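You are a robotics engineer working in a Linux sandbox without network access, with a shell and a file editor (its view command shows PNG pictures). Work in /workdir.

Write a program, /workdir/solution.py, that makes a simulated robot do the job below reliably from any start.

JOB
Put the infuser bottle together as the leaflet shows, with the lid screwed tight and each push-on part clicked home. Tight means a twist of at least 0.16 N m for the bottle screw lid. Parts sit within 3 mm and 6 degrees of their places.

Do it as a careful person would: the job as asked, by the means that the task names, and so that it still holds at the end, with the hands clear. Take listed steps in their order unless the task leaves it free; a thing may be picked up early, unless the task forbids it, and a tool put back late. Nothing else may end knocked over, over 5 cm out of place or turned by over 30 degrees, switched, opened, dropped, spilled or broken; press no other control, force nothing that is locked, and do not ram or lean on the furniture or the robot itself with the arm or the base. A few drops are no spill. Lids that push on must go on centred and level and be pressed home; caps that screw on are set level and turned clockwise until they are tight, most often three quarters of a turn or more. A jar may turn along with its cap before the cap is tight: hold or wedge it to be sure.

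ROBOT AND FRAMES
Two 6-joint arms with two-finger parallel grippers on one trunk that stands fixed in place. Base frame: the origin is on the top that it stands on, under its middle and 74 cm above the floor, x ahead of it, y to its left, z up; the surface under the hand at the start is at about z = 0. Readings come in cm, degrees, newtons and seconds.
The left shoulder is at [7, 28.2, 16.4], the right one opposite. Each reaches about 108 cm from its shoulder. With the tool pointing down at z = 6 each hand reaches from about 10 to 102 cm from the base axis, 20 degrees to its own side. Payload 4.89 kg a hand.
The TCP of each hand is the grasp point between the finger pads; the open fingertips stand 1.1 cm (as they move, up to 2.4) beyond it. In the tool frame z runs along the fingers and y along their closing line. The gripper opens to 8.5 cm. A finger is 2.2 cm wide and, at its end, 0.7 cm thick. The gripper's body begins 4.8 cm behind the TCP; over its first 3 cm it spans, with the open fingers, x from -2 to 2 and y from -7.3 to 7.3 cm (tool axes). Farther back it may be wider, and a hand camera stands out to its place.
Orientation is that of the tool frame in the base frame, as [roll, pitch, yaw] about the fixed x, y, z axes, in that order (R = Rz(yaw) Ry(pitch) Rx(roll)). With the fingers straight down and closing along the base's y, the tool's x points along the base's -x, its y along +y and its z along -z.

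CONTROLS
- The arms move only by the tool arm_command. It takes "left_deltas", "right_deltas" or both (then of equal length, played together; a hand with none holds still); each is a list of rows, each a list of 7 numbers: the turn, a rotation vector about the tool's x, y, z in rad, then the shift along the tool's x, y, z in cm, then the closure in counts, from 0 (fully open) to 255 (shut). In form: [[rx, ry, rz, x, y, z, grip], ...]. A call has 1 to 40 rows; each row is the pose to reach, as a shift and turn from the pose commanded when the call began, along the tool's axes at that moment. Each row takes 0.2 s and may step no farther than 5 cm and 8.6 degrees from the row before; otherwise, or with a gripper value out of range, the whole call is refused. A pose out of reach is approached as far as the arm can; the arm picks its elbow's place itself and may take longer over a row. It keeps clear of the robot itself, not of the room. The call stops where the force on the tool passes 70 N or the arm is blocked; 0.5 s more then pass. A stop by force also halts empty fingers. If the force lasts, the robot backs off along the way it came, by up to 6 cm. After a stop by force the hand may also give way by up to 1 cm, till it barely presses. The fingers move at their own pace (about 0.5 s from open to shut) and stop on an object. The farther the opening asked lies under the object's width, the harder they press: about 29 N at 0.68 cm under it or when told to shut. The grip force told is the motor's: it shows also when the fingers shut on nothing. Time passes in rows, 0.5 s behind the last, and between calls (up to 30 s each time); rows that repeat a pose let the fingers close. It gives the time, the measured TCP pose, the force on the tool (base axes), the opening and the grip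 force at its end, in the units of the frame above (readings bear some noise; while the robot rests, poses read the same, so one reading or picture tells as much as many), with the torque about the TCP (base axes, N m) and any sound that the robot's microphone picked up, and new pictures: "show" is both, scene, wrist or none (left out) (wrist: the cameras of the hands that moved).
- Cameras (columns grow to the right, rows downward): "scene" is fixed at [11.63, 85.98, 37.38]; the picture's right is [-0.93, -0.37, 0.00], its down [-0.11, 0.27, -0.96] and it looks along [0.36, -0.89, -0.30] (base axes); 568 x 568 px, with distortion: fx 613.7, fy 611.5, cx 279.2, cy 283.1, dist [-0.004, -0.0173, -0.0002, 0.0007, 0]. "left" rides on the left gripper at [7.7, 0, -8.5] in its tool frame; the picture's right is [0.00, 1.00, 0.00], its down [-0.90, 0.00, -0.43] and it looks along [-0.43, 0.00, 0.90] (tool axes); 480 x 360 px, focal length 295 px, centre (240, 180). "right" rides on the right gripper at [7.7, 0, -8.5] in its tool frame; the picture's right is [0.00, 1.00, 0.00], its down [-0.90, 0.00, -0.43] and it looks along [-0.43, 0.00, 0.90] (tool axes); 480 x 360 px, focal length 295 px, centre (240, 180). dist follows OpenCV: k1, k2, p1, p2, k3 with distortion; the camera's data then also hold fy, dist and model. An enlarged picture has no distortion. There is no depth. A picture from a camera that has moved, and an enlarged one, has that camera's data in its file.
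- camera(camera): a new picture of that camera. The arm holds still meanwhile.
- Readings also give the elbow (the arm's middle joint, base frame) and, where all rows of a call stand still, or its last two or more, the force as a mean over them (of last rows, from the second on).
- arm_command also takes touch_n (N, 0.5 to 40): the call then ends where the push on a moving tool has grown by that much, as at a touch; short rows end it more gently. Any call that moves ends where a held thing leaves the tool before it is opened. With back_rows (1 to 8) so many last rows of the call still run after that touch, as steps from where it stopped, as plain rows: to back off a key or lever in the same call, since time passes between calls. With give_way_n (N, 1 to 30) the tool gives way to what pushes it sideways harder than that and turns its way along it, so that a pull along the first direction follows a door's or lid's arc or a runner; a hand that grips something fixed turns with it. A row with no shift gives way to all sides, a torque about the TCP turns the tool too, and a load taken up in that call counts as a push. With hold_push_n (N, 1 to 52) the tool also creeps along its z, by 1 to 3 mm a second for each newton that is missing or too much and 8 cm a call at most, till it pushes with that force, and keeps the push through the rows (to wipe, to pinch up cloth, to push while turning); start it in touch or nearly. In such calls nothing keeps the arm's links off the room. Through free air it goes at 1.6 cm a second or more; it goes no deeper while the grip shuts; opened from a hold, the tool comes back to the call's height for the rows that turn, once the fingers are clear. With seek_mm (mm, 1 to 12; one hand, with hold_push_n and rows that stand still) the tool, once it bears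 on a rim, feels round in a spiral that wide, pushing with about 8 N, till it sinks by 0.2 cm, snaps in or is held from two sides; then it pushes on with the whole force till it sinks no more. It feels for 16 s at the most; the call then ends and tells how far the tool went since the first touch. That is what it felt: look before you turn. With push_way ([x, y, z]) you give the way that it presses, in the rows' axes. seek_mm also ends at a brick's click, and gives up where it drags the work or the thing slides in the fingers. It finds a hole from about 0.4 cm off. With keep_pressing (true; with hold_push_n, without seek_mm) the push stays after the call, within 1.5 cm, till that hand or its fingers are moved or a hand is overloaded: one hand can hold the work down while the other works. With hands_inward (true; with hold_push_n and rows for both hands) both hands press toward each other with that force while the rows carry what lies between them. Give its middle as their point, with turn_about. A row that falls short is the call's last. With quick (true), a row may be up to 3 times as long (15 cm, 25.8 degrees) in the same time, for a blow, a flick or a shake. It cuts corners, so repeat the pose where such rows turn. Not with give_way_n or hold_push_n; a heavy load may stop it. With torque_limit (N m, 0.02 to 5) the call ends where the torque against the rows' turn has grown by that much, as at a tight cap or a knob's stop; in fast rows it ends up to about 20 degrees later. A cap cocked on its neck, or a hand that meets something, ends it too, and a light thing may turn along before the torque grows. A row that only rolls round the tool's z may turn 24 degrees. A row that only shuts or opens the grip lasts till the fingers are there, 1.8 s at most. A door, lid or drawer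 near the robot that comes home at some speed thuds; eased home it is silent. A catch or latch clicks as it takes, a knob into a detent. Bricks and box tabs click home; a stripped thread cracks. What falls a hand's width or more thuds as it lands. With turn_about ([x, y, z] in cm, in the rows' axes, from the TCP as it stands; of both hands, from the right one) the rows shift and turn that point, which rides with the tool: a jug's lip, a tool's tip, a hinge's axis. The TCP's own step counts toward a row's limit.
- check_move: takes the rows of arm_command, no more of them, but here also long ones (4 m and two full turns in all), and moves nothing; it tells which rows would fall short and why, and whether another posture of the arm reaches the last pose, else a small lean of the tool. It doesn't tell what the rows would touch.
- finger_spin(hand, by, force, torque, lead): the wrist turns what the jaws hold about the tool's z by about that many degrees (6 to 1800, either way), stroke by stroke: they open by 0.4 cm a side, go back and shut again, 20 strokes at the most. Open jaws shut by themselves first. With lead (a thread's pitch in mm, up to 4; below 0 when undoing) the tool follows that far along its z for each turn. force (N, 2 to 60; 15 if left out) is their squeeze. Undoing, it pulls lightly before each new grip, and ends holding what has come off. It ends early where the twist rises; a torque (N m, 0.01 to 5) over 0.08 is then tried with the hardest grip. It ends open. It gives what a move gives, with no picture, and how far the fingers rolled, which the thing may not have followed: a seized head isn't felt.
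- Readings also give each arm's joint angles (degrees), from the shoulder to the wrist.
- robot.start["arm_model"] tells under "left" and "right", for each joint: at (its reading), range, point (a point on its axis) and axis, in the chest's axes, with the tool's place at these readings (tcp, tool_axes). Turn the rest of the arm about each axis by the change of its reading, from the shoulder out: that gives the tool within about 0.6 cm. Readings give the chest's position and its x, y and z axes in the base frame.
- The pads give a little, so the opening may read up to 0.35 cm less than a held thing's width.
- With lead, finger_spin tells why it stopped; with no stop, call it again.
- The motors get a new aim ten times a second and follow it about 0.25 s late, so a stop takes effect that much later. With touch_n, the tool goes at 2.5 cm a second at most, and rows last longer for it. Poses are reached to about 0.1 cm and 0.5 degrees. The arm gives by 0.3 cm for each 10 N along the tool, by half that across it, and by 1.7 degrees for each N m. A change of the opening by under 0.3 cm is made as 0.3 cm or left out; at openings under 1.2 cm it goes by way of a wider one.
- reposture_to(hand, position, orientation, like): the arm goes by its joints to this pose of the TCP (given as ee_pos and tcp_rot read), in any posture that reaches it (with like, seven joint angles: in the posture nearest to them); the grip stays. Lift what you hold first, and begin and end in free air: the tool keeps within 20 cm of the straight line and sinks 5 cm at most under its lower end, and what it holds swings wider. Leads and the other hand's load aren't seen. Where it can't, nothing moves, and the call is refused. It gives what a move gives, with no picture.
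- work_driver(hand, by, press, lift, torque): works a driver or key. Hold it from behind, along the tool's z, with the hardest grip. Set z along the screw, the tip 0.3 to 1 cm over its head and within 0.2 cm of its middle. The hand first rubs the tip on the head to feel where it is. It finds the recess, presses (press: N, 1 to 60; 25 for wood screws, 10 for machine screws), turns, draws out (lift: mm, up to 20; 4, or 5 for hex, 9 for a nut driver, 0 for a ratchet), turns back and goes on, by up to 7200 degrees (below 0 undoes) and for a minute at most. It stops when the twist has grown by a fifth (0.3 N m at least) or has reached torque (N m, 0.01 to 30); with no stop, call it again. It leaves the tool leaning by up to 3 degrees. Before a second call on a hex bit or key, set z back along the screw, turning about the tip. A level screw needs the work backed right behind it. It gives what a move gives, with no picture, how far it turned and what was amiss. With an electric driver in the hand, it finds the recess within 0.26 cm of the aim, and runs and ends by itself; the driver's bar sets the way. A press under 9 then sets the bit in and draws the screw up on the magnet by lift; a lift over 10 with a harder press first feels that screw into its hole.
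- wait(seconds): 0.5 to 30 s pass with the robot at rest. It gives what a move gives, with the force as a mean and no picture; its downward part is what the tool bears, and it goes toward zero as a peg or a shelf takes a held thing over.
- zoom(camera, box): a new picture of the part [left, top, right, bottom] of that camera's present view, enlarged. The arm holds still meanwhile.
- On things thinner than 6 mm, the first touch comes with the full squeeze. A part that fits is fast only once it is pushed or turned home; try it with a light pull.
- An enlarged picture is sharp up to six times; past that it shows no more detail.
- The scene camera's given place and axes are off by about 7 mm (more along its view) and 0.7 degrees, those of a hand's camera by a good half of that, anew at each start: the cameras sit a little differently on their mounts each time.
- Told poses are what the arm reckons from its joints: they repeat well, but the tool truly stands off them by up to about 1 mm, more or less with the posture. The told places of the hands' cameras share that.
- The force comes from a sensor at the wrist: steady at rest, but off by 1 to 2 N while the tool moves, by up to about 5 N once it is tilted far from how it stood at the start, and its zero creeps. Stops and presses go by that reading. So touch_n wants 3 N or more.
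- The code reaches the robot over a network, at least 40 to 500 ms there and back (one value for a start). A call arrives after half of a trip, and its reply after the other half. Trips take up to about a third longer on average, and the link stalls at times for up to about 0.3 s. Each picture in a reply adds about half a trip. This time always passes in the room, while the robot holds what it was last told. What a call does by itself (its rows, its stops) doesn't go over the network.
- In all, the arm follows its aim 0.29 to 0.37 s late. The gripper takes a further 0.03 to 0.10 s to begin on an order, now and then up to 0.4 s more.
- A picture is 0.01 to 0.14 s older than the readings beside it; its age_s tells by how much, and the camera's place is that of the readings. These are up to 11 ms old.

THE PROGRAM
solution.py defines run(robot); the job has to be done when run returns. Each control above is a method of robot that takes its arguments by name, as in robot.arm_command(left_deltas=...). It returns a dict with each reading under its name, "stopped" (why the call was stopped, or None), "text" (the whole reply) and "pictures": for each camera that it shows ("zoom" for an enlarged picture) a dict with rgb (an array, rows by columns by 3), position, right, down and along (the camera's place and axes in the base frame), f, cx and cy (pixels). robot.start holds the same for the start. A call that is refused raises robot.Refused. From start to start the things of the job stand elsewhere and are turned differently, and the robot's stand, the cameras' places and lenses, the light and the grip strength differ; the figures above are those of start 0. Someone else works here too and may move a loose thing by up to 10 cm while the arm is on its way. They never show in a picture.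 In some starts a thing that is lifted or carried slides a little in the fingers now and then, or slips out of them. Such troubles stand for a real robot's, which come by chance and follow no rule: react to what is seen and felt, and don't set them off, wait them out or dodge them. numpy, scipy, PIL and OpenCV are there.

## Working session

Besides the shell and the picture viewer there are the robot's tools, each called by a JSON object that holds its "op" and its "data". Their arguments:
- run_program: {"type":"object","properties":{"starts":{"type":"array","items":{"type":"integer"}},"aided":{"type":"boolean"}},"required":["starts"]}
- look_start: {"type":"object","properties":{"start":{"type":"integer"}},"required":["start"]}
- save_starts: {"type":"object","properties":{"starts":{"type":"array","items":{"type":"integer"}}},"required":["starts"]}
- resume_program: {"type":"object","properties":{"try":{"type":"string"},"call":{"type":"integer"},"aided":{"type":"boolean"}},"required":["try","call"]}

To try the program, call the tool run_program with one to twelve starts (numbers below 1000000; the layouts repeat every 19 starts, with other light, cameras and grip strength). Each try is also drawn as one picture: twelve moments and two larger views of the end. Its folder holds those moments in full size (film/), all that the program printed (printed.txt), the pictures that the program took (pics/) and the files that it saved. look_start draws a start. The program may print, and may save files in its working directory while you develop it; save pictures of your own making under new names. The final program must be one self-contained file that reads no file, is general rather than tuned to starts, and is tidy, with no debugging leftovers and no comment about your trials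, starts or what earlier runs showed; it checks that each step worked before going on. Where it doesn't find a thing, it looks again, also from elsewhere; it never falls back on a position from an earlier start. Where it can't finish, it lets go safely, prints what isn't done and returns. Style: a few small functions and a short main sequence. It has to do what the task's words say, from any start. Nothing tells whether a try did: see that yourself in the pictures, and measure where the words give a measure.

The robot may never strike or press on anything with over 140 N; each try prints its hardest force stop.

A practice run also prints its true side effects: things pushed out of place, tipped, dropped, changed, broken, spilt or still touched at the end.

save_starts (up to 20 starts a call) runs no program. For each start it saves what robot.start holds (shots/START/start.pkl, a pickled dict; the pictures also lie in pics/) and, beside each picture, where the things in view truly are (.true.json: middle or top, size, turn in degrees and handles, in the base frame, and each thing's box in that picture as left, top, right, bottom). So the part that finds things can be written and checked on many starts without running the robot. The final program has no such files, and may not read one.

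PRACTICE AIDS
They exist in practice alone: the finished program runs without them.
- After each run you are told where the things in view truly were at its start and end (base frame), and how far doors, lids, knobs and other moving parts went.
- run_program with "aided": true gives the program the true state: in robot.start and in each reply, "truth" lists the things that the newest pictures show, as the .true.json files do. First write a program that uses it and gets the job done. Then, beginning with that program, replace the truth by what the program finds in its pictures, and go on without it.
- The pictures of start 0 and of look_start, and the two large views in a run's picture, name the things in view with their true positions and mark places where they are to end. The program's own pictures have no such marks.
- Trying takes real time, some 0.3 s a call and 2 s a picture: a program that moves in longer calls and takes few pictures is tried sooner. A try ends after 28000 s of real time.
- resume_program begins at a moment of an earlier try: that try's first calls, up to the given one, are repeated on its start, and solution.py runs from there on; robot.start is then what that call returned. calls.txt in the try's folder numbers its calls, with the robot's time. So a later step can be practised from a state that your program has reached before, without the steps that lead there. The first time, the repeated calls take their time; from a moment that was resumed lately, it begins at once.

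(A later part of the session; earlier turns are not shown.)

```bash
cd /workdir && cat src/1_kit.py src/2_*.py
```

```text
"""Assembles the infuser bottle. Lengths are in cm, angles in degrees, forces in N."""
from collections import Counter
from itertools import islice, permutations, product

import cv2
import numpy as np
from scipy.ndimage import gaussian_filter1d
from scipy.optimize import least_squares
from scipy.spatial import ConvexHull
from scipy.spatial.distance import cdist
from scipy.spatial.transform import Rotation

UP = np.array([0.0, 0.0, 1.0])
BOARD_TOP = 0.9


class Trouble(Exception):
    """A step did not work out."""


def first(count, results):
    """The first so many results that are not empty."""
    return list(islice(filter(None, results), count))


def best_first(scored):
    return sorted(scored, key=lambda item: -item[0])


def unit(v):
    return v / np.linalg.norm(v, axis=-1, keepdims=True)


def turn(vector):
    return cv2.Rodrigues(np.array(vector, float))[0]


def rotation_vector(R):
    return Rotation.from_matrix(R).as_rotvec()


def angle(a, b):
    return np.degrees(np.arccos(np.clip(a @ b, -1, 1)))


def swing(a, b):
    """The shortest rotation that takes direction a to direction b."""
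    normal = np.cross(a, b) + [1e-9, 0, 0]
    return turn(unit(normal) * np.radians(angle(a, b)))


def heading(yaw, tilt=90.0):
    yaw, tilt = np.radians([yaw, tilt])
    return np.array([np.cos(yaw) * np.sin(tilt), np.sin(yaw) * np.sin(tilt), np.cos(tilt)])


def azimuth(v):
    return np.degrees(np.arctan2(v[1], v[0]))


def wrapped(degrees):
    return (degrees + 180) % 360 - 180


def pointing(yaw, lean=0.0):
    """Tool axes with the fingers down, then leaning toward the direction yaw. At no lean the camera is behind."""
    return Rotation.from_euler('ZY', [yaw, 180 - lean], degrees=True).as_matrix()


class Pose:
    """Where a round part is: its middle and the direction from its foot to its top."""

    def __init__(self, middle, axis=UP):
        self.middle, self.axis = np.array(middle, float), unit(np.array(axis, float))
        self.frame = swing(UP, self.axis)
        self.tilt = angle(UP, self.axis)

    def moved(self, R, shift):
        return Pose(R @ self.middle + shift, R @ self.axis)


class Part:
    """A solid of revolution, given by its cross-section as (radius, height) corners."""

    def __init__(self, name, colour, *corners):
        self.name, self.colour = name, colour
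        self.radius, self.height = np.max(corners, axis=0)
        self.section = np.array(corners, float) - [0, self.height / 2]
        self.size = np.hypot(self.radius, self.height / 2)
        self.solid = np.zeros((int(self.height * 50) + 4, int(self.radius * 50) + 3), np.uint8)
        cv2.fillPoly(self.solid, [np.int32(np.round(np.array(corners) * 50 + [0, 1]))], 1)
        self.solid = cv2.erode(self.solid, np.ones((3, 3)))
        self.sides = list(zip(self.section, np.roll(self.section, -1, axis=0)))
        self.grain = self.size / 24
        self.skin = np.vstack([circle(r, z, self.grain)[0] for a, b in self.sides
                               for r, z in np.linspace(a, b, int(np.linalg.norm(b - a) / self.grain) + 2)])
        rows, columns = np.nonzero(self.solid)
        balance = np.average(rows, weights=columns) / 50
        self.tipping = np.degrees(np.arctan2(self.section[:2, 0].max(), balance))
        self.rests = rests(self.section, [0, balance - self.height / 2])
        self.pose, self.yaw, self.decoys = None, 0.0, []

    def contains(self, points):
        local = (points - self.pose.middle) @ self.pose.frame
        r, z = np.hypot(local[..., 0], local[..., 1]), local[..., 2] + self.height / 2
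        rows, columns = self.solid.shape
        return self.solid[np.clip(z * 50 + 1.5, 0, rows - 1).astype(int),
                          np.minimum(r * 50 + 0.5, columns - 1).astype(int)] > 0

    def distance(self, points, pose=None):
        """How far the points are from the cylinder that encloses the part."""
        pose = pose or self.pose
        x, y, z = ((points - pose.middle) @ pose.frame).T
        return outside(np.hypot(x, y) - self.radius, np.abs(z) - self.height / 2)

    def girth(self, height):
        return np.nonzero(self.solid[int(height * 50) + 1])[0].max() / 25 + 0.04

    def surface(self, pose):
        return self.skin @ pose.frame.T + pose.middle

    def at(self, height, pose=None):
        """The point of its axis that lies so far from its foot."""
        pose = pose or self.pose
        return pose.middle + pose.axis * (height - self.height / 2)


def rests(section, balance):
    """How a part with this section and point of balance can lie on a flat top, as (tilt, height of its middle)."""
    outline = np.vstack([section, section * [-1, 1]])
    hull = ConvexHull(outline)
    return sorted((np.degrees(np.arccos(-nz)), -offset)
                  for (nr, nz, offset), (a, b) in zip(hull.equations, outline[hull.simplices])
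                  if nr > -1e-6 and min((balance - a) @ unit(b - a), (balance - b) @ unit(a - b)) > -0.11 * offset)


def circle(radius, z, spacing):
    """Points round the z axis, and their outward directions."""
    a = np.linspace(0, 2 * np.pi, int(2 * np.pi * radius / spacing) + 1, endpoint=False)
    outward = np.column_stack([np.cos(a), np.sin(a), 0 * a])
    return outward * radius + UP * z, outward


def outside(*gaps):
    """Distance from a box-like solid, given how far a point lies beyond each of its faces."""
    gaps = np.array(gaps)
    return np.linalg.norm(np.maximum(gaps, 0), axis=0) + np.minimum(gaps.max(axis=0), 0)


BOOT = Part('boot', 'purple', (0, 0), (2.9, 0), (2.98, .1), (2.98, 2.36), (2.78, 2.36), (2.62, 2.22), (2.62, .4),
            (0, .4))
BODY = Part('body', 'pink', (0, 0), (2.5, 0), (2.6, .1), (2.6, 12.72), (2.18, 12.72), (2.18, 15), (1.97, 15),
            (1.97, 12.5), (2.33, 12.5), (2.33, .4), (0, .4))
SLEEVE = Part('sleeve', 'green', (2.65, 0), (2.96, 0), (2.96, 4.96), (2.65, 4.96))
LOOP = Part('carry loop', 'purple', (2.29, 0), (2.8, 0), (2.8, .6), (2.39, .6), (2.29, .5))
BASKET = Part('basket', 'green', (0, 0), (1.7, 0), (1.8, .15), (1.8, 8.48), (2.2, 8.48), (2.2, 8.76), (1.83, 8.76),
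              (1.83, 9.7), (1.65, 9.7), (1.54, 9.58), (1.54, .43), (0, .43))
STICK = Part('ice stick', 'blue', (0, 0), (1, 0), (1.1, .15), (1.1, 7.68), (.88, 7.68), (.79, 7.6), (.79, 7.02),
             (0, 7.02))
STOPPER = Part('stopper', 'white', (0, 0), (.62, 0), (.73, .1), (.73, .56), (1.1, .56), (1.1, .79), (.6, .79),
               (.6, 1.88), (.5, 1.99), (0, 1.99))
STRAINER = Part('strainer', 'orange', (1.25, 0), (1.45, 0), (1.45, .56), (1.85, .56), (1.85, .76), (.5, .76),
                (.5, 1.61), (.4, 1.71), (0, 1.71), (0, .5), (1.25, .5))
RING = Part('seal ring', 'white', (1.89, 0), (2.22, 0), (2.22, .47), (1.97, .47), (1.89, .4))
LID = Part('lid', 'purple', (2.33, 0), (2.76, 0), (2.76, 4.69), (.7, 4.69), (.58, 4.58), (.58, 4.03), (1.92, 4.03),
           (1.92, 2.44), (2.33, 2.44))
SPOUT = Part('spout', 'white', (.34, 0), (.55, 0), (.55, .64), (1.15, .64), (1.15, .86), (.72, .86), (.72, 2.62),
             (.66, 2.69), (.34, 2.69))
CAP = Part('cap', 'green', (.75, 0), (1.15, 0), (1.15, 2.07), (.95, 2.28), (0, 2.28), (0, 1.8), (.75, 1.8))
PARTS = [BOOT, BODY, SLEEVE, LOOP, BASKET, STICK, STOPPER, STRAINER, RING, LID, SPOUT, CAP]
HANDLE = Part('handle', 'purple', (0, 0), (1.45, 0), (1.45, .8), (0, .8))


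def handle_pose():
    """Where the handle of the carry loop is."""
    return LOOP.pose.moved(np.eye(3), LOOP.pose.frame @ heading(LOOP.yaw) * 4.35)


# ---------------------------------------------------------------- seeing

HUES = {'green': (60, 150), 'blue': (185, 235), 'purple': (250, 300), 'orange': (5, 34), 'wood': (15, 50)}


class View:
    """A picture from a hand's camera, with the hand as it stood."""

    def __init__(self, arm, picture):
        self.arm, self.p, self.R, self.width = arm, arm.p, arm.R, arm.width
        self.f, self.centre = picture['f'], np.array([picture['cx'], picture['cy']]) - 0.5
        self.log = np.log(cv2.GaussianBlur(np.float32(picture['rgb']), (0, 0), 0.7) + 8)
        chroma = self.log - self.log[..., 1:2]
        grey = (np.abs(chroma).max(axis=2) < 0.25) & (self.log[..., 1] > 4.2)
        if grey.mean() > 0.1:
            self.log -= np.median(chroma[grey], axis=0)
        self.masks = {}

    @property
    def eye(self):
        return self.p + self.R @ self.arm.eye

    def project(self, points):
        local = (points - self.eye) @ self.R @ self.arm.lens
        return self.centre + self.f * local[..., :2] / np.maximum(local[..., 2:], 0.1)

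    def scale(self, point):
        """Pixels to the centimetre at that point."""
        return self.f / max((point - self.eye) @ self.R @ self.arm.lens[:, 2], 1)

    def ground(self, pixel, z):
        """The point at height z that the pixel shows."""
        ray = self.R @ self.arm.lens @ [*(pixel - self.centre), self.f]
        return self.eye + ray * (z - self.eye[2]) / min(ray[2], -1e-3)

    def shows(self, points):
        """Which points lie within the picture and not behind the fingers."""
        pixels = self.project(points)
        within = ((pixels > 1) & (pixels < np.array(self.log.shape[1::-1]) - 2)).all(axis=1)
        local = (points - self.p) @ self.R
        ray = self.arm.eye - local
        share = (np.linspace(-1.2, 1.2, 7)[:, None] - local[:, 0]) / (ray[:, 0] + 1e-9)
        _, y, z = (local + share[..., None] * ray).T
        back, out = fingertip(self.width) - z, np.abs(y) - self.width / 2
        finger = (back > -0.08) & (out > -0.08) & (out < np.interp(back, [0.3, 0.6, 3, 5], [0.8, 1.5, 1.6, 4]))
        return within & ~(((finger | (z < -4.5) & (np.abs(y) < 7)) & (share.T > 0) & (share.T < 1)).any(axis=1))

    def hides(self, points, part):
        """Which points lie behind the part; if it is held, it has moved with the hand since."""
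        eye = self.eye
        if part is self.arm.load:
            points, eye = ((x - self.p) @ self.R @ self.arm.R.T + self.arm.p for x in (points, eye))
        return hidden(points, eye, part)

    def mask(self, colour):
        """The pixels that have this colour."""
        if colour not in self.masks:
            red, green, blue = cv2.split(self.log)
            hue, strength, _ = cv2.split(cv2.cvtColor(np.exp(self.log) / 255, cv2.COLOR_RGB2HSV))
            if colour == 'pink':
                found = ((red + blue) / 2 - green > 0.045) & (strength < 0.4) & (green > 3.9)
            elif colour == 'grey':
                found = (strength < 0.2) & (green > 3.7)
            elif colour == 'white':
                small = cv2.resize(np.uint8(self.log * 40), None, fx=60 / self.f, fy=60 / self.f)
                around = cv2.resize(cv2.medianBlur(small, 13), green.shape[::-1]) / 40
                found = (strength < 0.25) & (blue - around[..., 2] > 0.14)
            else:
                low, high = HUES[colour]
                found = (hue > low) & (hue < high) & (strength > (0.68 if colour == 'orange' else 0.3))
            self.masks[colour] = np.float32(found)
        return self.masks[colour]


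def fingertip(width):
    """How far the fingertips stand beyond the TCP at this opening."""
    return np.sqrt(5.715 ** 2 - (width / 2 - 0.6) ** 2) - 3.265


def sample(image, pixels):
    return cv2.remap(image, np.float32(pixels), None, cv2.INTER_LINEAR, borderMode=cv2.BORDER_REPLICATE)


def hidden(points, eye, part):
    """Which points the part hides from the eye."""
    rays = unit(eye - points)
    nearest = ((part.pose.middle - points) * rays).sum(axis=1)
    miss = np.linalg.norm(points + rays * nearest[:, None] - part.pose.middle, axis=1)
    result = (miss < part.size) & (nearest > -part.size)
    steps = np.maximum(nearest[result, None] + np.arange(-part.size, part.size, 0.1), 0.05)
    result[result] = part.contains(points[result, None] + rays[result, None] * steps[..., None]).any(axis=1)
    return result


def edges(part, view):
    """Points on the edges and outlines of the part that the view shows, their directions and weights."""
    eye = (view.eye - part.pose.middle) @ part.pose.frame
    normals = unit(np.array([[b[1] - a[1], a[0] - b[0]] for a, b in part.sides]))
    pieces = []
    for (a, b), normal, before in zip(part.sides, normals, np.roll(normals, 1, axis=0)):
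        if a[0] > 0:
            points, outward = circle(*a, part.grain)
            facing = sum(((outward * n[0] + UP * n[1]) * (eye - points)).sum(axis=1) > 0 for n in (normal, before))
            pieces.append((points, np.cross(UP, outward), np.array([0, 1, 0.4])[facing]))
        cosine = (normal @ a - normal[1] * eye[2]) / max(normal[0] * np.hypot(*eye[:2]), 1e-6)
        if normal[0] > 0.1 and abs(cosine) < 1:
            line = np.linspace(a, b, int(np.linalg.norm(b - a) / part.grain) + 3)[1:-1]
            for side in (-1, 1):
                outward = heading(azimuth(eye) + side * np.degrees(np.arccos(cosine)))
                plane = np.array([outward, UP])
                pieces.append((line @ plane, np.tile(unit(b - a) @ plane, (len(line), 1)), np.ones(len(line))))
    points, tangents, weights = (np.concatenate(column) for column in zip(*pieces))
    points, tangents = points @ part.pose.frame.T + part.pose.middle, tangents @ part.pose.frame.T
    keep = (weights > 0) & view.shows(points)
    for other in PARTS:
        if other.pose and (other is part or other is not BODY):
            keep[keep] = ~view.hides(points[keep], other)
    return points[keep], tangents[keep], weights[keep]


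def evidence(part, view, reach):
    """Across each expected edge: how much the picture looks like one, and how a pose change moves it."""
    points, tangents, weights = edges(part, view)
    if len(points) < 20:
        return None
    scale = view.scale(part.pose.middle)
    pixels = view.project(points)
    along = unit(view.project(points + 0.01 * tangents) - pixels)
    across = along[:, ::-1] * [-1, 1]
    gradient = np.stack([((view.project(points + 0.01 * e) - pixels) * across).sum(axis=1) * 100 / scale
                         for e in np.eye(3)], axis=1)
    motion = np.hstack([gradient, np.cross(points - part.pose.middle, gradient)])
    step = reach / 30 * scale
    spots = pixels[:, None] + across[:, None] * np.arange(-30, 31)[:, None] * step
    blur = max(0.8, step)
    image, offset = cv2.GaussianBlur(view.log, (0, 0), blur), across[:, None] * blur * 1.5
    contrast = np.linalg.norm(sample(image, spots + offset) - sample(image, spots - offset), axis=2)
    strength = contrast ** 2 / (contrast ** 2 + (0.085 if part is BODY else 0.12) ** 2)
    peaks = contrast >= cv2.dilate(contrast, np.ones((1, 2 * int(blur / step) + 1)))
    if part.colour != 'pink':
        mask = view.mask('grey' if part.colour == 'white' else part.colour)
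        strength *= np.maximum(sample(mask, spots + offset * 1.5), sample(mask, spots - offset * 1.5))
    return strength * peaks, motion, weights / weights.sum(), np.full(len(points), 1 / scale)


def fit(part, views, doubt):
    """Moves the part's pose onto the edges in the views and returns the share of them that is found.

    The rows of doubt are the shifts and turns (rad) by which the pose may be off.
    """
    doubt = np.array(doubt, float)
    start, change = part.pose, np.zeros(len(doubt))
    spread = np.linalg.norm(doubt * np.repeat([1, part.size], 3), axis=1).max()
    draws = np.random.default_rng(0).normal(size=(900, len(doubt)))
    draws[0] = 0
    for share in (1, 0.5, 0.2, 0.08, 0):
        reach = max(2.5 * spread * share, 0.25)
        tables = [table for table in (evidence(part, view, reach) for view in views) if table]
        if not tables:
            part.pose = start
            return 0.0
        peaks, motion, weights, pixel = (np.concatenate(column) for column in zip(*tables))
        motion, offsets = motion @ doubt.T, np.linspace(-reach, reach, 61)
        step = np.zeros(len(doubt))
        if spread * share > 0.03:
            near = cv2.GaussianBlur(peaks, (15, 1), 2.5)[::3]
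            columns = np.clip(draws * share @ motion[::3].T / reach * 30 + 30.5, 0, 60).astype(int)
            votes = np.minimum(near[np.arange(len(near)), columns], 0.16) @ weights[::3]
            step = draws[np.argmax(votes * (1 - 0.01 * ((change + draws * share) ** 2).sum(axis=1)))] * share
        for width in np.geomspace(reach / 8, reach / 16, 6):
            width = np.maximum(width, 0.8 * pixel)[:, None]
            match = peaks * np.exp(-0.5 * ((offsets - (motion @ step)[:, None]) / width) ** 2)
            found = match.max(axis=1)
            target = match @ offsets / (match.sum(axis=1) + 1e-9)
            weighted = motion.T * weights * found * 10 / width[:, 0] ** 2
            step = np.linalg.solve(weighted @ motion + np.eye(len(doubt)), weighted @ target - change)
        change += step
        part.pose = Pose(start.middle + change @ doubt[:, :3], turn(change @ doubt[:, 3:]) @ start.axis)
    return found @ weights / len(tables)


def refit(part, views, *doubts, rise=0.0):
    """Fits the part once for each doubt, each time from so much higher, and keeps the best, earlier ones first."""
    start, results = part.pose, []
    for rank, doubt in enumerate(doubts):
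        part.pose = start.moved(np.eye(3), UP * rise * rank)
        score = fit(part, views, doubt)
        results.append((score * 0.83 ** rank, score, part.pose))
    _, score, part.pose = best_first(results)[0]
    return score


def loosely(side, height, tilt):
    """Doubt about a pose: to the sides, in height and in its direction."""
    return np.diag([side, side, height, *np.radians([tilt] * 3)])


def fit_mount(arm, views):
    """Finds how the camera sits on the hand from views of the boot on the board; tells whether they agree."""
    guess, sightings = BOOT.pose, []
    for view in views:
        BOOT.pose = guess
        if fit(BOOT, [view], loosely(0.5, 0.5, 0)) > 0.3:
            sightings.append((view, (BOOT.pose.middle - view.eye) @ view.R @ arm.lens))

    def misses(x):
        middle, result = np.array([*x[6:], BOARD_TOP + BOOT.height / 2]), [x[:3] / 0.4, x[3:6] / 0.01]
        for view, seen in sightings:
            miss = ((middle - view.p) @ view.R - arm.eye - x[:3]) @ arm.lens @ turn(x[3:6]) - seen
            result.append((miss - 0.75 * unit(seen) * (miss @ unit(seen))) / 0.025)
        return np.concatenate(result)

    best = least_squares(misses, [0] * 6 + [*guess.middle[:2]], loss='soft_l1', x_scale='jac')
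    BOOT.pose = Pose([*best.x[6:], BOARD_TOP + BOOT.height / 2])
    arm.eye, arm.lens = arm.eye + best.x[:3], arm.lens @ turn(best.x[3:6])
    return len(sightings) >= 4 and np.abs(best.fun).max() < 5
```

```bash
cd /workdir && cat src/3_*.py src/4_*.py src/5_*.py
```

```text
def likeness(part, pose, view, reach):
    """How well the part's colour fills its outline and stops there, at the best place within reach of the pose."""
    cell = view.scale(pose.middle) * part.grain * 1.1
    centre, half, margin = view.project(pose.middle), 32, int(reach / part.grain / 1.1)
    dots = np.round((view.project(part.surface(pose)) - centre) / cell).astype(int)
    shape = np.zeros((2 * half + 1, 2 * half + 1), np.float32)
    shape[tuple(np.clip(dots + half, 0, 2 * half).T[::-1])] = 1
    rim = cv2.dilate(shape, np.ones((2 * max(2, int(0.3 / part.grain)) + 1,) * 2)) - shape
    steps = np.arange(-half - margin, half + margin + 1) * cell
    patch = cv2.remap(view.mask(part.colour), *np.float32(np.meshgrid(steps + centre[0], steps + centre[1])),
                      cv2.INTER_LINEAR)
    scores = cv2.matchTemplate(patch, shape / shape.sum() - rim / rim.sum(), cv2.TM_CCORR)
    _, score, _, spot = cv2.minMaxLoc(scores)
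    return score, Pose(view.ground(centre + (np.array(spot) - margin) * cell, pose.middle[2]), pose.axis)


def guesses(part, views, rests, top):
    """Resting poses in which the part would explain a patch of its colour, the likeliest first."""
    found = []
    for view in views:
        _, _, stats, centres = cv2.connectedComponentsWithStats(np.uint8(view.mask(part.colour)))
        for (*_, width, height, area), centre in zip(stats[1:], centres[1:]):
            spot = view.ground(centre, BOARD_TOP + rests[0][1])
            scale = view.scale(spot)
            extent = max(width, height) / scale
            if area / scale ** 2 < 0.5 * part.radius * part.height or not part.size < extent < 6 * part.size + 8:
                continue
            if not top.could_hold(spot):
                continue
            for tilt, rise in rests:
                middle, reach = view.ground(centre, top.height(spot) + rise), 0.5 + max(extent / 2 - part.radius, 0)
                yaws = range(0, 360, 15 if part.size > 4 else 30) if 1 < tilt < 179 else [0]
                found += best_first(likeness(part, Pose(middle, heading(yaw, tilt)), view, reach) for yaw in yaws)[:4]
    distinct = []
    for score, pose in best_first(found):
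        near = [other for other in distinct if np.linalg.norm(pose.middle - other.middle) < 1]
        if score > 0.3 and len(near) < 5 and all(angle(pose.axis, other.axis) > 25 for other in near):
            distinct.append(pose)
    return distinct


def sightings(part, views, rests, top, close):
    """Poses in which the close or wide views may show the part, with scores."""
    found, before = [], part.pose
    for guess in guesses(part, views, rests, top)[:10]:
        part.pose = guess
        showing = [view for view in views if view.shows(part.surface(guess)[::99]).mean() > 0.8]
        if showing:
            score = fit(part, showing, loosely(0.4, 0.4, 7 if close or 1 < guess.tilt < 179 else 3))
            score *= np.mean([likeness(part, part.pose, view, 0.3)[0] for view in showing])
            if part in (LID, CAP) and guess.tilt > 179:
                score *= 1.3  # the hollow adds faint edges, which lower the share that is found
            found.append((score / (1 + ((part.pose.middle[2] - guess.middle[2]) / 0.8) ** 4), part.pose))
    part.pose = before
    return found


def neck_first(pose, views):
    """The body's pose, turned end for end if the fine lines of its thread show at the other end."""
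    neck = np.array([circle(2.2, z, 0.3)[0] for z in np.arange(5.3, 7.1, 0.1)]) @ pose.frame.T
    views = [view for view in views if view.shows(np.array([BODY.at(1, pose), BODY.at(14, pose)])).all()]
    here, there = (sum(np.median(np.abs(np.diff(sample(view.log[..., 1], view.project(pose.middle + end)), axis=0)))
                       for view in views) for end in (neck, -neck))
    return Pose(pose.middle, -pose.axis) if there > 1.2 * here else pose


def handle_direction(views):
    """The direction in which the carry loop's handle stands out."""
    bend = np.radians(np.arange(-90, 91, 15))
    centres = np.array([(x, 0, 0.1) for x in (3.1, 3.4, 3.7, 4) * 2 + (4.35,) * len(bend)])
    outward = np.array([(0, 1, 0)] * 4 + [(0, -1, 0)] * 4 + [(np.cos(a), np.sin(a), 0) for a in bend])
    shape = np.vstack([centres + outward * radius for radius in (0.95, 1.25, 0.65, 1.55)])
    signs = np.repeat([1, 1, -1, -1], len(centres))
    yaws = np.arange(-180, 180, 0.5)
    points = np.vstack([shape @ (LOOP.pose.frame @ turn(UP * a)).T for a in np.radians(yaws)]) + LOOP.pose.middle
    votes = np.zeros(len(yaws))
    for view in views:
        purple = sample(view.mask('purple'), view.project(points).reshape(len(yaws), -1, 2))
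        votes += (purple - 0.5) * view.shows(points).reshape(purple.shape) @ signs
    return yaws[np.argmax(gaussian_filter1d(votes, 3, mode='wrap'))]


def coverage(views, points, colour):
    """For each point of a grid, the share of the views that show it in which it has this colour."""
    shown = np.array([view.shows(points.reshape(-1, 3)).reshape(points.shape[:2]) for view in views])
    found = np.array([sample(view.mask(colour), view.project(points)) for view in views])
    return (shown * found).sum(axis=0) / np.maximum(shown.sum(axis=0), 1)


class Worktop:
    """The board, the low fittings on it, and the leaflet, tumblers and wall round it."""

    def __init__(self, views):
        x, y = np.meshgrid(np.arange(6, 62, 0.25), np.arange(-60, 60, 0.25), indexing='ij')
        points = np.dstack([x, y, np.full(x.shape, BOARD_TOP)])
        wood = coverage(views, points, 'wood')
        board = cv2.boxFilter(coverage(views, points, 'grey') - wood, -1, (305, 121), borderType=cv2.BORDER_CONSTANT)
        self.centre = points.reshape(-1, 3)[np.argmax(board), :2]
        self.fittings = points[(wood > 0.45) & (self.beyond(points).T < -1)]
        across = points[:1] * [0, 1, 0] + [self.centre[0] + 20.5, 0, 4.3]
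        page = coverage(views, across, 'grey') - coverage(views, across, 'wood')
        self.leaflet = y[0, np.argmax(cv2.boxFilter(page, -1, (169, 1), borderType=cv2.BORDER_CONSTANT))]

    def beyond(self, points):
        """How far the points lie outside the board's outline."""
        return outside(*(np.abs(points[..., :2] - self.centre) - [15, 38]).T)

    def height(self, point):
        return BOARD_TOP if self.beyond(point) < 0 else 0.0

    def distance(self, points):
        """How far the points are above the top, and how far from the leaflet, the tumblers and the wall."""
        ahead, aside, z = points[:, 0] - self.centre[0], np.abs(points[:, 1] - self.centre[1]), points[:, 2]
        leaflet = outside((17.6 - ahead) * 0.83 + z * 0.56, np.abs(points[:, 1] - self.leaflet) - 22.5, z - 26.5)
        tumblers = outside(17 - ahead, 42 - aside, z - 9.5)
        below = np.minimum(z, outside(self.beyond(points), z - BOARD_TOP))
        return below, np.min([leaflet, tumblers, 37 - ahead], axis=0)

    def could_hold(self, point):
        ahead, aside = point[0] - self.centre[0], abs(point[1] - self.centre[1])
        beside_leaflet = abs(point[1] - self.leaflet) > 21 and aside < 43
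        return point[0] > 0 and ahead < 36 and aside < 65 and (ahead < 17.6 or beside_leaflet)


# ---------------------------------------------------------------- moving

JOINTS = [0, 1, 3, 4, 5, 6]
WRIST = 24
LEFT_THE_TOOL = 'the held thing left the tool'


def hand_balls(width):
    """Balls (x, y, z, radius) in the tool's frame that make up the hand at this opening."""
    tip, half = fingertip(width), width / 2
    side = [(x, half + 0.35, tip - 0.35, 0.35) for x in (-0.75, 0, 0.75)]
    side += [(x, half + 0.65, tip - back, 0.75) for x in (-0.4, 0.4) for back in (1.3, 2.3, 3.3)]
    side += [(0, half + 1.2, tip - 4.3, 1.4), (0, half + 2.3, tip - 5.2, 1.4), (0, 1.8, -7, 2),
             (0, 4.2 + half / 2, -5.4 - half / 5, 1.5), (0, 5.2 + half / 5, -6.4 - half / 2, 1.6),
             (7.75, 1.1, -10.15, 2.3), (5, 0, -11.5, 2), (-4.1, 0.8, -10.3, 2.1)]
    stem = [(0, 0, -9, 3.9), (0, 0, -12, 3.9), (0, 0, -15, 4.5), (0, 0, -19, 4.8), (0, 0, -WRIST, 6)]
    return np.vstack([side, np.multiply(side, [1, -1, 1, 1]), stem])


class Arm:
    """An arm with its gripper and camera, and the part that it holds."""

    def __init__(self, robot, side):
        start, model = robot.start, robot.start['arm_model'][side]
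        chest, origin = np.array(start['chest axes']), start['chest position']
        self.robot, self.side, self.sign = robot, side, 1 if side == 'left' else -1
        self.zero, self.limits, points, axes = (np.array(model[k])[JOINTS] for k in ('at', 'range', 'point', 'axis'))
        self.points, self.axes = points @ chest + origin, unit(axes @ chest)
        self.tcp, self.tool = model['tcp'] @ chest + origin, (model['tool_axes'] @ chest).T
        self.limits[[2, 4], 0], self.limits[2, 1] = 10, 160
        self.load, self.held, self.loose, self.steadying, self.clicks = None, None, 8.5, False, 0
        self.home = np.array([44, 42 * self.sign, 30])
        self.parked = self.balls(self.inverse(self.home, pointing(0)), 8.5)
        self.read(start)
        camera = start['pictures'][side]
        self.opening, self.f, self.eye = self.width, camera['f'], (camera['position'] - self.p) @ self.R
        self.lens = self.R.T @ np.column_stack([camera[key] for key in ('right', 'down', 'along')])

    def read(self, reply):
        self.p, self.joints, self.width, self.moment = (
            np.array(reply[f'{self.side}_{key}']) for key in ('ee_pos', 'joint angles', 'width', 'moment'))
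        self.R = Rotation.from_euler('xyz', reply[f'{self.side}_tcp_rot'], degrees=True).as_matrix()
        self.joints, self.stopped = self.joints[JOINTS], reply['stopped']
        self.roll = -self.sign * self.joints[5]
        self.clicks += 'snap' in str(reply.get('heard'))
        if self.load:
            self.load.pose = self.held.moved(self.R, self.p)

    def hold(self, part):
        """Notes that the part, where it is now, moves with the hand."""
        self.load, self.held = part, part.pose.moved(self.R.T, -self.p @ self.R)

    def lose_load(self):
        part, self.load = self.load, None
        part.pose = None
        raise Trouble(f'the {part.name} slipped out of the fingers')

    def forward(self, joints):
        """The tool's pose, and the joints' points and axes, at these joint angles."""
        R, shift, points, axes = np.eye(3), np.zeros(3), [], []
        for point, axis, change in zip(self.points, self.axes, np.radians(joints - self.zero)):
            points.append(R @ point + shift)
            axes.append(R @ axis)
            R = R @ turn(axis * change)
            shift = points[-1] - R @ point
        return R @ self.tcp + shift, R @ self.tool, np.array(points), np.array(axes)

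    def inverse(self, p, R, spare=4):
        """The joint angles for this pose of the tool, so far from their limits, or None."""
        wrist = (p - WRIST * R[:, 2] - self.points[0])[:2]
        swivel = -self.sign * azimuth(wrist) - np.degrees(np.arcsin(min(13.3 / np.linalg.norm(wrist), 1)))
        joints = np.array([swivel, 0, 100, 100, 90, 0])
        for _ in range(30):
            now, axes_now, points, axes = self.forward(joints)
            error = np.r_[(p - now) / 30, rotation_vector(R @ axes_now.T)]
            if np.abs(error).max() < 1e-3:
                joints[5] = wrapped(joints[5])
                within = (joints > self.limits[:, 0] + spare) & (joints < self.limits[:, 1] - spare)
                return joints if within.all() and abs(joints[0] - swivel) < 25 else None
            jacobian = np.hstack([np.cross(axes, now - points) / 30, axes])
            change = np.linalg.solve(jacobian @ jacobian.T + 1e-4 * np.eye(6), jacobian @ error)
            joints += np.degrees(change) * min(1, 0.6 / np.abs(change).max())
        return None

    def through(self, stops):
        """Joint angles a row apart that lead through the stops; none if a stop is out of reach."""
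        if any(joints is None for joints in stops):
            return []
        path = []
        for a, b in zip(stops, stops[1:]):
            places = [self.forward(joints)[0] for joints in np.linspace(a, b, 9)]
            turned = np.linalg.norm((b - a) @ self.forward((a + b) / 2)[3])
            rows = max(2 * np.linalg.norm(np.diff(places, axis=0), axis=1).max(), turned / 6, *np.abs(b - a) / 6)
            path += [*np.linspace(a, b, int(rows + 0.9) + 1)[1:], b] if rows > 0.1 else []
        return path or stops[-1:]

    def hand(self, p, R, width):
        """The balls of the hand and the points of its load, with the tool in this pose."""
        balls = hand_balls(width)
        if self.load:
            balls = np.vstack([balls, np.pad(self.load.surface(self.held)[::37], ((0, 0), (0, 1)))])
        return np.column_stack([balls[:, :3] @ R.T + p, balls[:, 3]])

    def balls(self, joints, width):
        """The balls of the hand, its load and the arm's links at these joint angles."""
        p, R, points, _ = self.forward(joints)
        bends = [points[0] - 8 * UP, *points[:2], points[2] + points[1] - points[0], *points[2:5], p - WRIST * R[:, 2]]
        links = np.vstack([np.linspace(a, b, int(np.linalg.norm(b - a) / 5) + 2) for a, b in zip(bends, bends[1:])])
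        return np.vstack([self.hand(p, R, width), np.pad(links, ((0, 0), (0, 1)), constant_values=5.5)])

    def rows(self, poses):
        grip = int(np.clip(round(255 * (1 - self.opening / 8.5)), 0, 255))
        rows, last = [], np.zeros(3)
        for p, R in poses:
            short = rotation_vector(self.R.T @ R)
            last = min(short, short - 2 * np.pi * unit(short + 1e-9), key=lambda v: np.linalg.norm(v - last))
            rows.append([*last.tolist(), *((p - self.p) @ self.R).tolist(), grip])
        return {f'{self.side}_deltas': rows}

    def allows(self, poses):
        """Whether the robot can take the tool through these poses."""
        reply = self.robot.check_move(**self.rows(poses[::-1][::len(poses) // 20 + 1][::-1]))
        return not reply.get(f'{self.side} hand would fall short')

    def follow(self, poses, **options):
        """Takes the tool through the poses; tells why, if it was stopped on the way."""
        for start in range(0, len(poses), 40):
            try:
                self.read(self.robot.arm_command(**self.rows(poses[start:start + 40]), **options))
            except self.robot.Refused as refusal:
                raise Trouble(f'a move of the {self.side} arm was refused: {refusal}')
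            pinched = abs(self.width - self.opening) > 0.12 or self.load is RING and self.opening > 1
            if self.load and (not pinched or LEFT_THE_TOOL in str(self.stopped)):
                self.lose_load()
            if self.stopped:
                break
        return self.stopped

    def line(self, p, R, step=3.0):
        shift, rotation = p - self.p, rotation_vector(R @ self.R.T)
        count = int(max(np.linalg.norm(shift) / step, np.degrees(np.linalg.norm(rotation)) / 7)) + 1
        return [(self.p + shift * k, turn(rotation * k) @ self.R) for k in np.linspace(0, 1, count + 1)[1:]]

    def go(self, p, R):
        """Moves straight to the pose and settles exactly there."""
        for _ in range(3):
            stopped = self.follow(self.line(p, R) + [(p, R)])
            if stopped and LEFT_THE_TOOL not in stopped or np.linalg.norm(self.p - p) < 0.04:
                break
        if np.linalg.norm(self.p - p) > 0.5:
            raise Trouble(f'the {self.side} arm was held up: {self.stopped}')

    def feel(self, p, step, force=4):
        """Moves toward the point until the tool touches something; tells by how much it fell short."""
        self.follow(self.line(p, self.R, step), touch_n=force)
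        return np.linalg.norm(p - self.p)

    def back_off(self, distance):
        self.go(self.p - self.R[:, 2] * distance, self.R)

    def lift(self, distance):
        self.go(self.p + UP * distance, self.R)

    def stay(self, rows, **options):
        self.follow([(self.p, self.R)] * rows, **options)

    def grip(self, *openings):
        for self.opening in openings:
            self.stay(3)

    def view(self, point=None, size=0.0):
        """A picture from this hand's camera: all of it, or enlarged to show so much round the point."""
        centre, half = np.array([240, 180]), 180
        if size:
            seen = ((point - self.p) @ self.R - self.eye) @ self.lens
            half = np.clip(self.f * size / max(seen[2], 1), 30, 180)
            centre = centre + self.f * seen[:2] / max(seen[2], 1)
        size = np.array([half * 8 / 3, half * 2])
        corner = np.clip(centre - size / 2, 0, [480, 360] - size)
        reply = self.robot.zoom(camera=self.side, box=[int(v) for v in (*corner, *corner + size)])
        return View(self, reply['pictures']['zoom'])


class Bench:
    """Both arms, what stands round them, and the parts that are on the bottle so far."""

    def __init__(self, robot):
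        self.arms, self.top, self.bottle = [Arm(robot, 'left'), Arm(robot, 'right')], None, [BOOT]
        self.random, self.caution = np.random.default_rng(0), 0.5

    def other(self, arm):
        return self.arms[arm is self.arms[0]]

    def nearer(self, point):
        """The arm on the point's side, with the other one out of its way."""
        arm = self.arms[int(point[1] < 0)]
        self.park(self.other(arm))
        return arm

    def gaps(self, arm, joints, width, touch=(), alone=False):
        """How far the arm at these joint angles is from each thing; alone, with the other arm parked.

        The fingers may touch the given parts, and their tips and the load may come close to the top.
        """
        balls, other = arm.balls(joints, width), self.other(arm)
        points, radii = balls[:, :3], balls[:, 3]
        others = other.parked if alone else other.balls(other.joints, other.width)
        gaps = [(cdist(points, others[:, :3]) - others[:, 3]).min(axis=1)]
        gaps += [part.distance(points) + 99 * (part in touch) * (radii < 1.6)
                 for part in PARTS if part.pose and part is not arm.load]
        if LOOP.pose and LOOP is not arm.load:
            gaps.append(HANDLE.distance(points, handle_pose()))
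        if self.top:
            below, around = self.top.distance(points)
            gaps += [around - self.caution, radii + (below - radii) * np.where(radii < 1, 10, 1)]
        return (gaps - radii).min(axis=1)

    def clearance(self, arm, joints, *args, **options):
        return -np.inf if joints is None else self.gaps(arm, joints, *args, **options).min()

    def route(self, arm, p, R):
        """Poses that lead to this one, well clear of all that isn't close to the start or the end; or None."""
        def gaps(joints):
            return np.minimum(self.gaps(arm, joints, arm.width), self.gaps(arm, joints, arm.opening))

        last = arm.inverse(p, R, 2)
        if last is None:
            return None
        at_ends, width = np.minimum(gaps(arm.joints), gaps(last)), max(arm.width, arm.opening)
        heights = (0, 12, 17, 22, 27, 33)[int(np.linalg.norm(p - arm.p) > 12):]
        for margin, retreat, height in product((2.3, 1.3), (0, 7), heights):
            ends = [(q - S[:, 2] * retreat, S) for q, S in ((arm.p, arm.R), (p, R))]
            raised = [(q + UP * max(0, height - (arm.hand(q, S, width) @ [0, 0, 1, -1]).min()), S) for q, S in ends]
            stops = [arm.inverse(*pose, -1) for pose in (ends[0], *raised, ends[1])]
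            path = arm.through([arm.joints, *stops, last])
            if path and all((gaps(joints) > np.minimum(margin, at_ends - 0.25)).all() for joints in path):
                poses = [arm.forward(joints)[:2] for joints in path[:-2]] + [(p, R)] * 2
                return poses if arm.allows(poses) else None
        return None

    def travel(self, arm, p, R):
        """Takes the tool to the pose if there is a clear way; tells whether there was."""
        poses = self.route(arm, p, R)
        if poses and arm.follow(poses):
            self.caution += 1.5
            raise Trouble(f'the {arm.side} arm was held up: {arm.stopped}')
        return poses is not None

    def park(self, arm):
        """Takes the arm to its own side; if it is hemmed in, by way of steps to where there is more room."""
        places = arm.home + np.array([[0, 0, 0], [-4, -6 * arm.sign, 4], [2, 6 * arm.sign, 8]])
        for _ in range(4):
            if np.linalg.norm(arm.p - arm.home) < 2 or any(self.travel(arm, p, pointing(0)) for p in places):
                return
            steps = arm.p + self.random.uniform([-12, -12, 0], [12, 12, 16], (60, 3))
            roomiest = best_first((self.clearance(arm, arm.inverse(p, arm.R), arm.width), p) for p in steps)
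            any(self.travel(arm, p, arm.R) for _, p in roomiest[:15])
        raise Trouble(f'the {arm.side} arm has no clear way back')

    def view_from(self, arm, p, R, point, size):
        """A view of the point with the tool in this pose; None if it can't go there."""
        if self.clearance(arm, arm.inverse(p, R), arm.opening) > 1.5 and self.travel(arm, p, R):
            return arm.view(point, size)
        return None

    def look(self, arm, point, R, direction, distance, size=0.0):
        """A view of the point from so far, along a direction in the tool's frame; None if the hand can't go there."""
        p = point - R @ (unit(np.array(direction, float)) * distance + arm.eye)
        return self.view_from(arm, p, R, point, size)

    def look_round(self, arm, part, p, R, count):
        """So many views of the part from beside this pose of the tool, and one from the pose, where the tool stays."""
        tall = part.pose.tilt < 25 and part.height > 4 * part.radius
        subject = (part.at(part.height - 1), part.radius + 1.8) if tall else (part.pose.middle, part.size + 1)
        shifts = ([-6, 0, -2], [-2, 6, -2], [-2, -6, -2], [3, 0, -5])
        views = first(count, (self.view_from(arm, p + R @ shift, R, *subject) for shift in shifts))
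        if not self.travel(arm, p, R):
            raise Trouble(f'the {arm.side} arm has no clear way to the {part.name}')
        return views + [arm.view(*subject)]

    def survey(self, stations):
        """Wide views from both hands, at stations (x, y toward the hand's side, lean)."""
        views = []
        for arm in self.arms:
            self.park(self.other(arm))
            arm.grip(8.5)
            views += [arm.view() for x, y, lean in stations
                      if self.travel(arm, np.array([x, y * arm.sign, 33]), pointing(0, lean))]
        self.park(arm)
        return views

    def calibrate(self, arm):
        """Finds how the arm's camera sits from views of the boot; tells whether that worked."""
        before = arm.eye, arm.lens, BOOT.pose
        self.park(self.other(arm))
        views = [self.look(arm, BOOT.pose.middle, pointing(yaw * arm.sign), [-back, side, 1], distance, 4.5)
                 for yaw, back, side, distance in ((-100, .2, .35, 22), (-100, .6, -.35, 36), (0, .2, 0, 38),
                                                   (0, .6, 0, 24), (50, .2, -.35, 22), (50, .6, .25, 25))]
        agreed = [fit_mount(arm, [view for view in views if view]) for _ in range(3)][-1]
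        if not agreed:
            arm.eye, arm.lens, BOOT.pose = before
        return agreed
```

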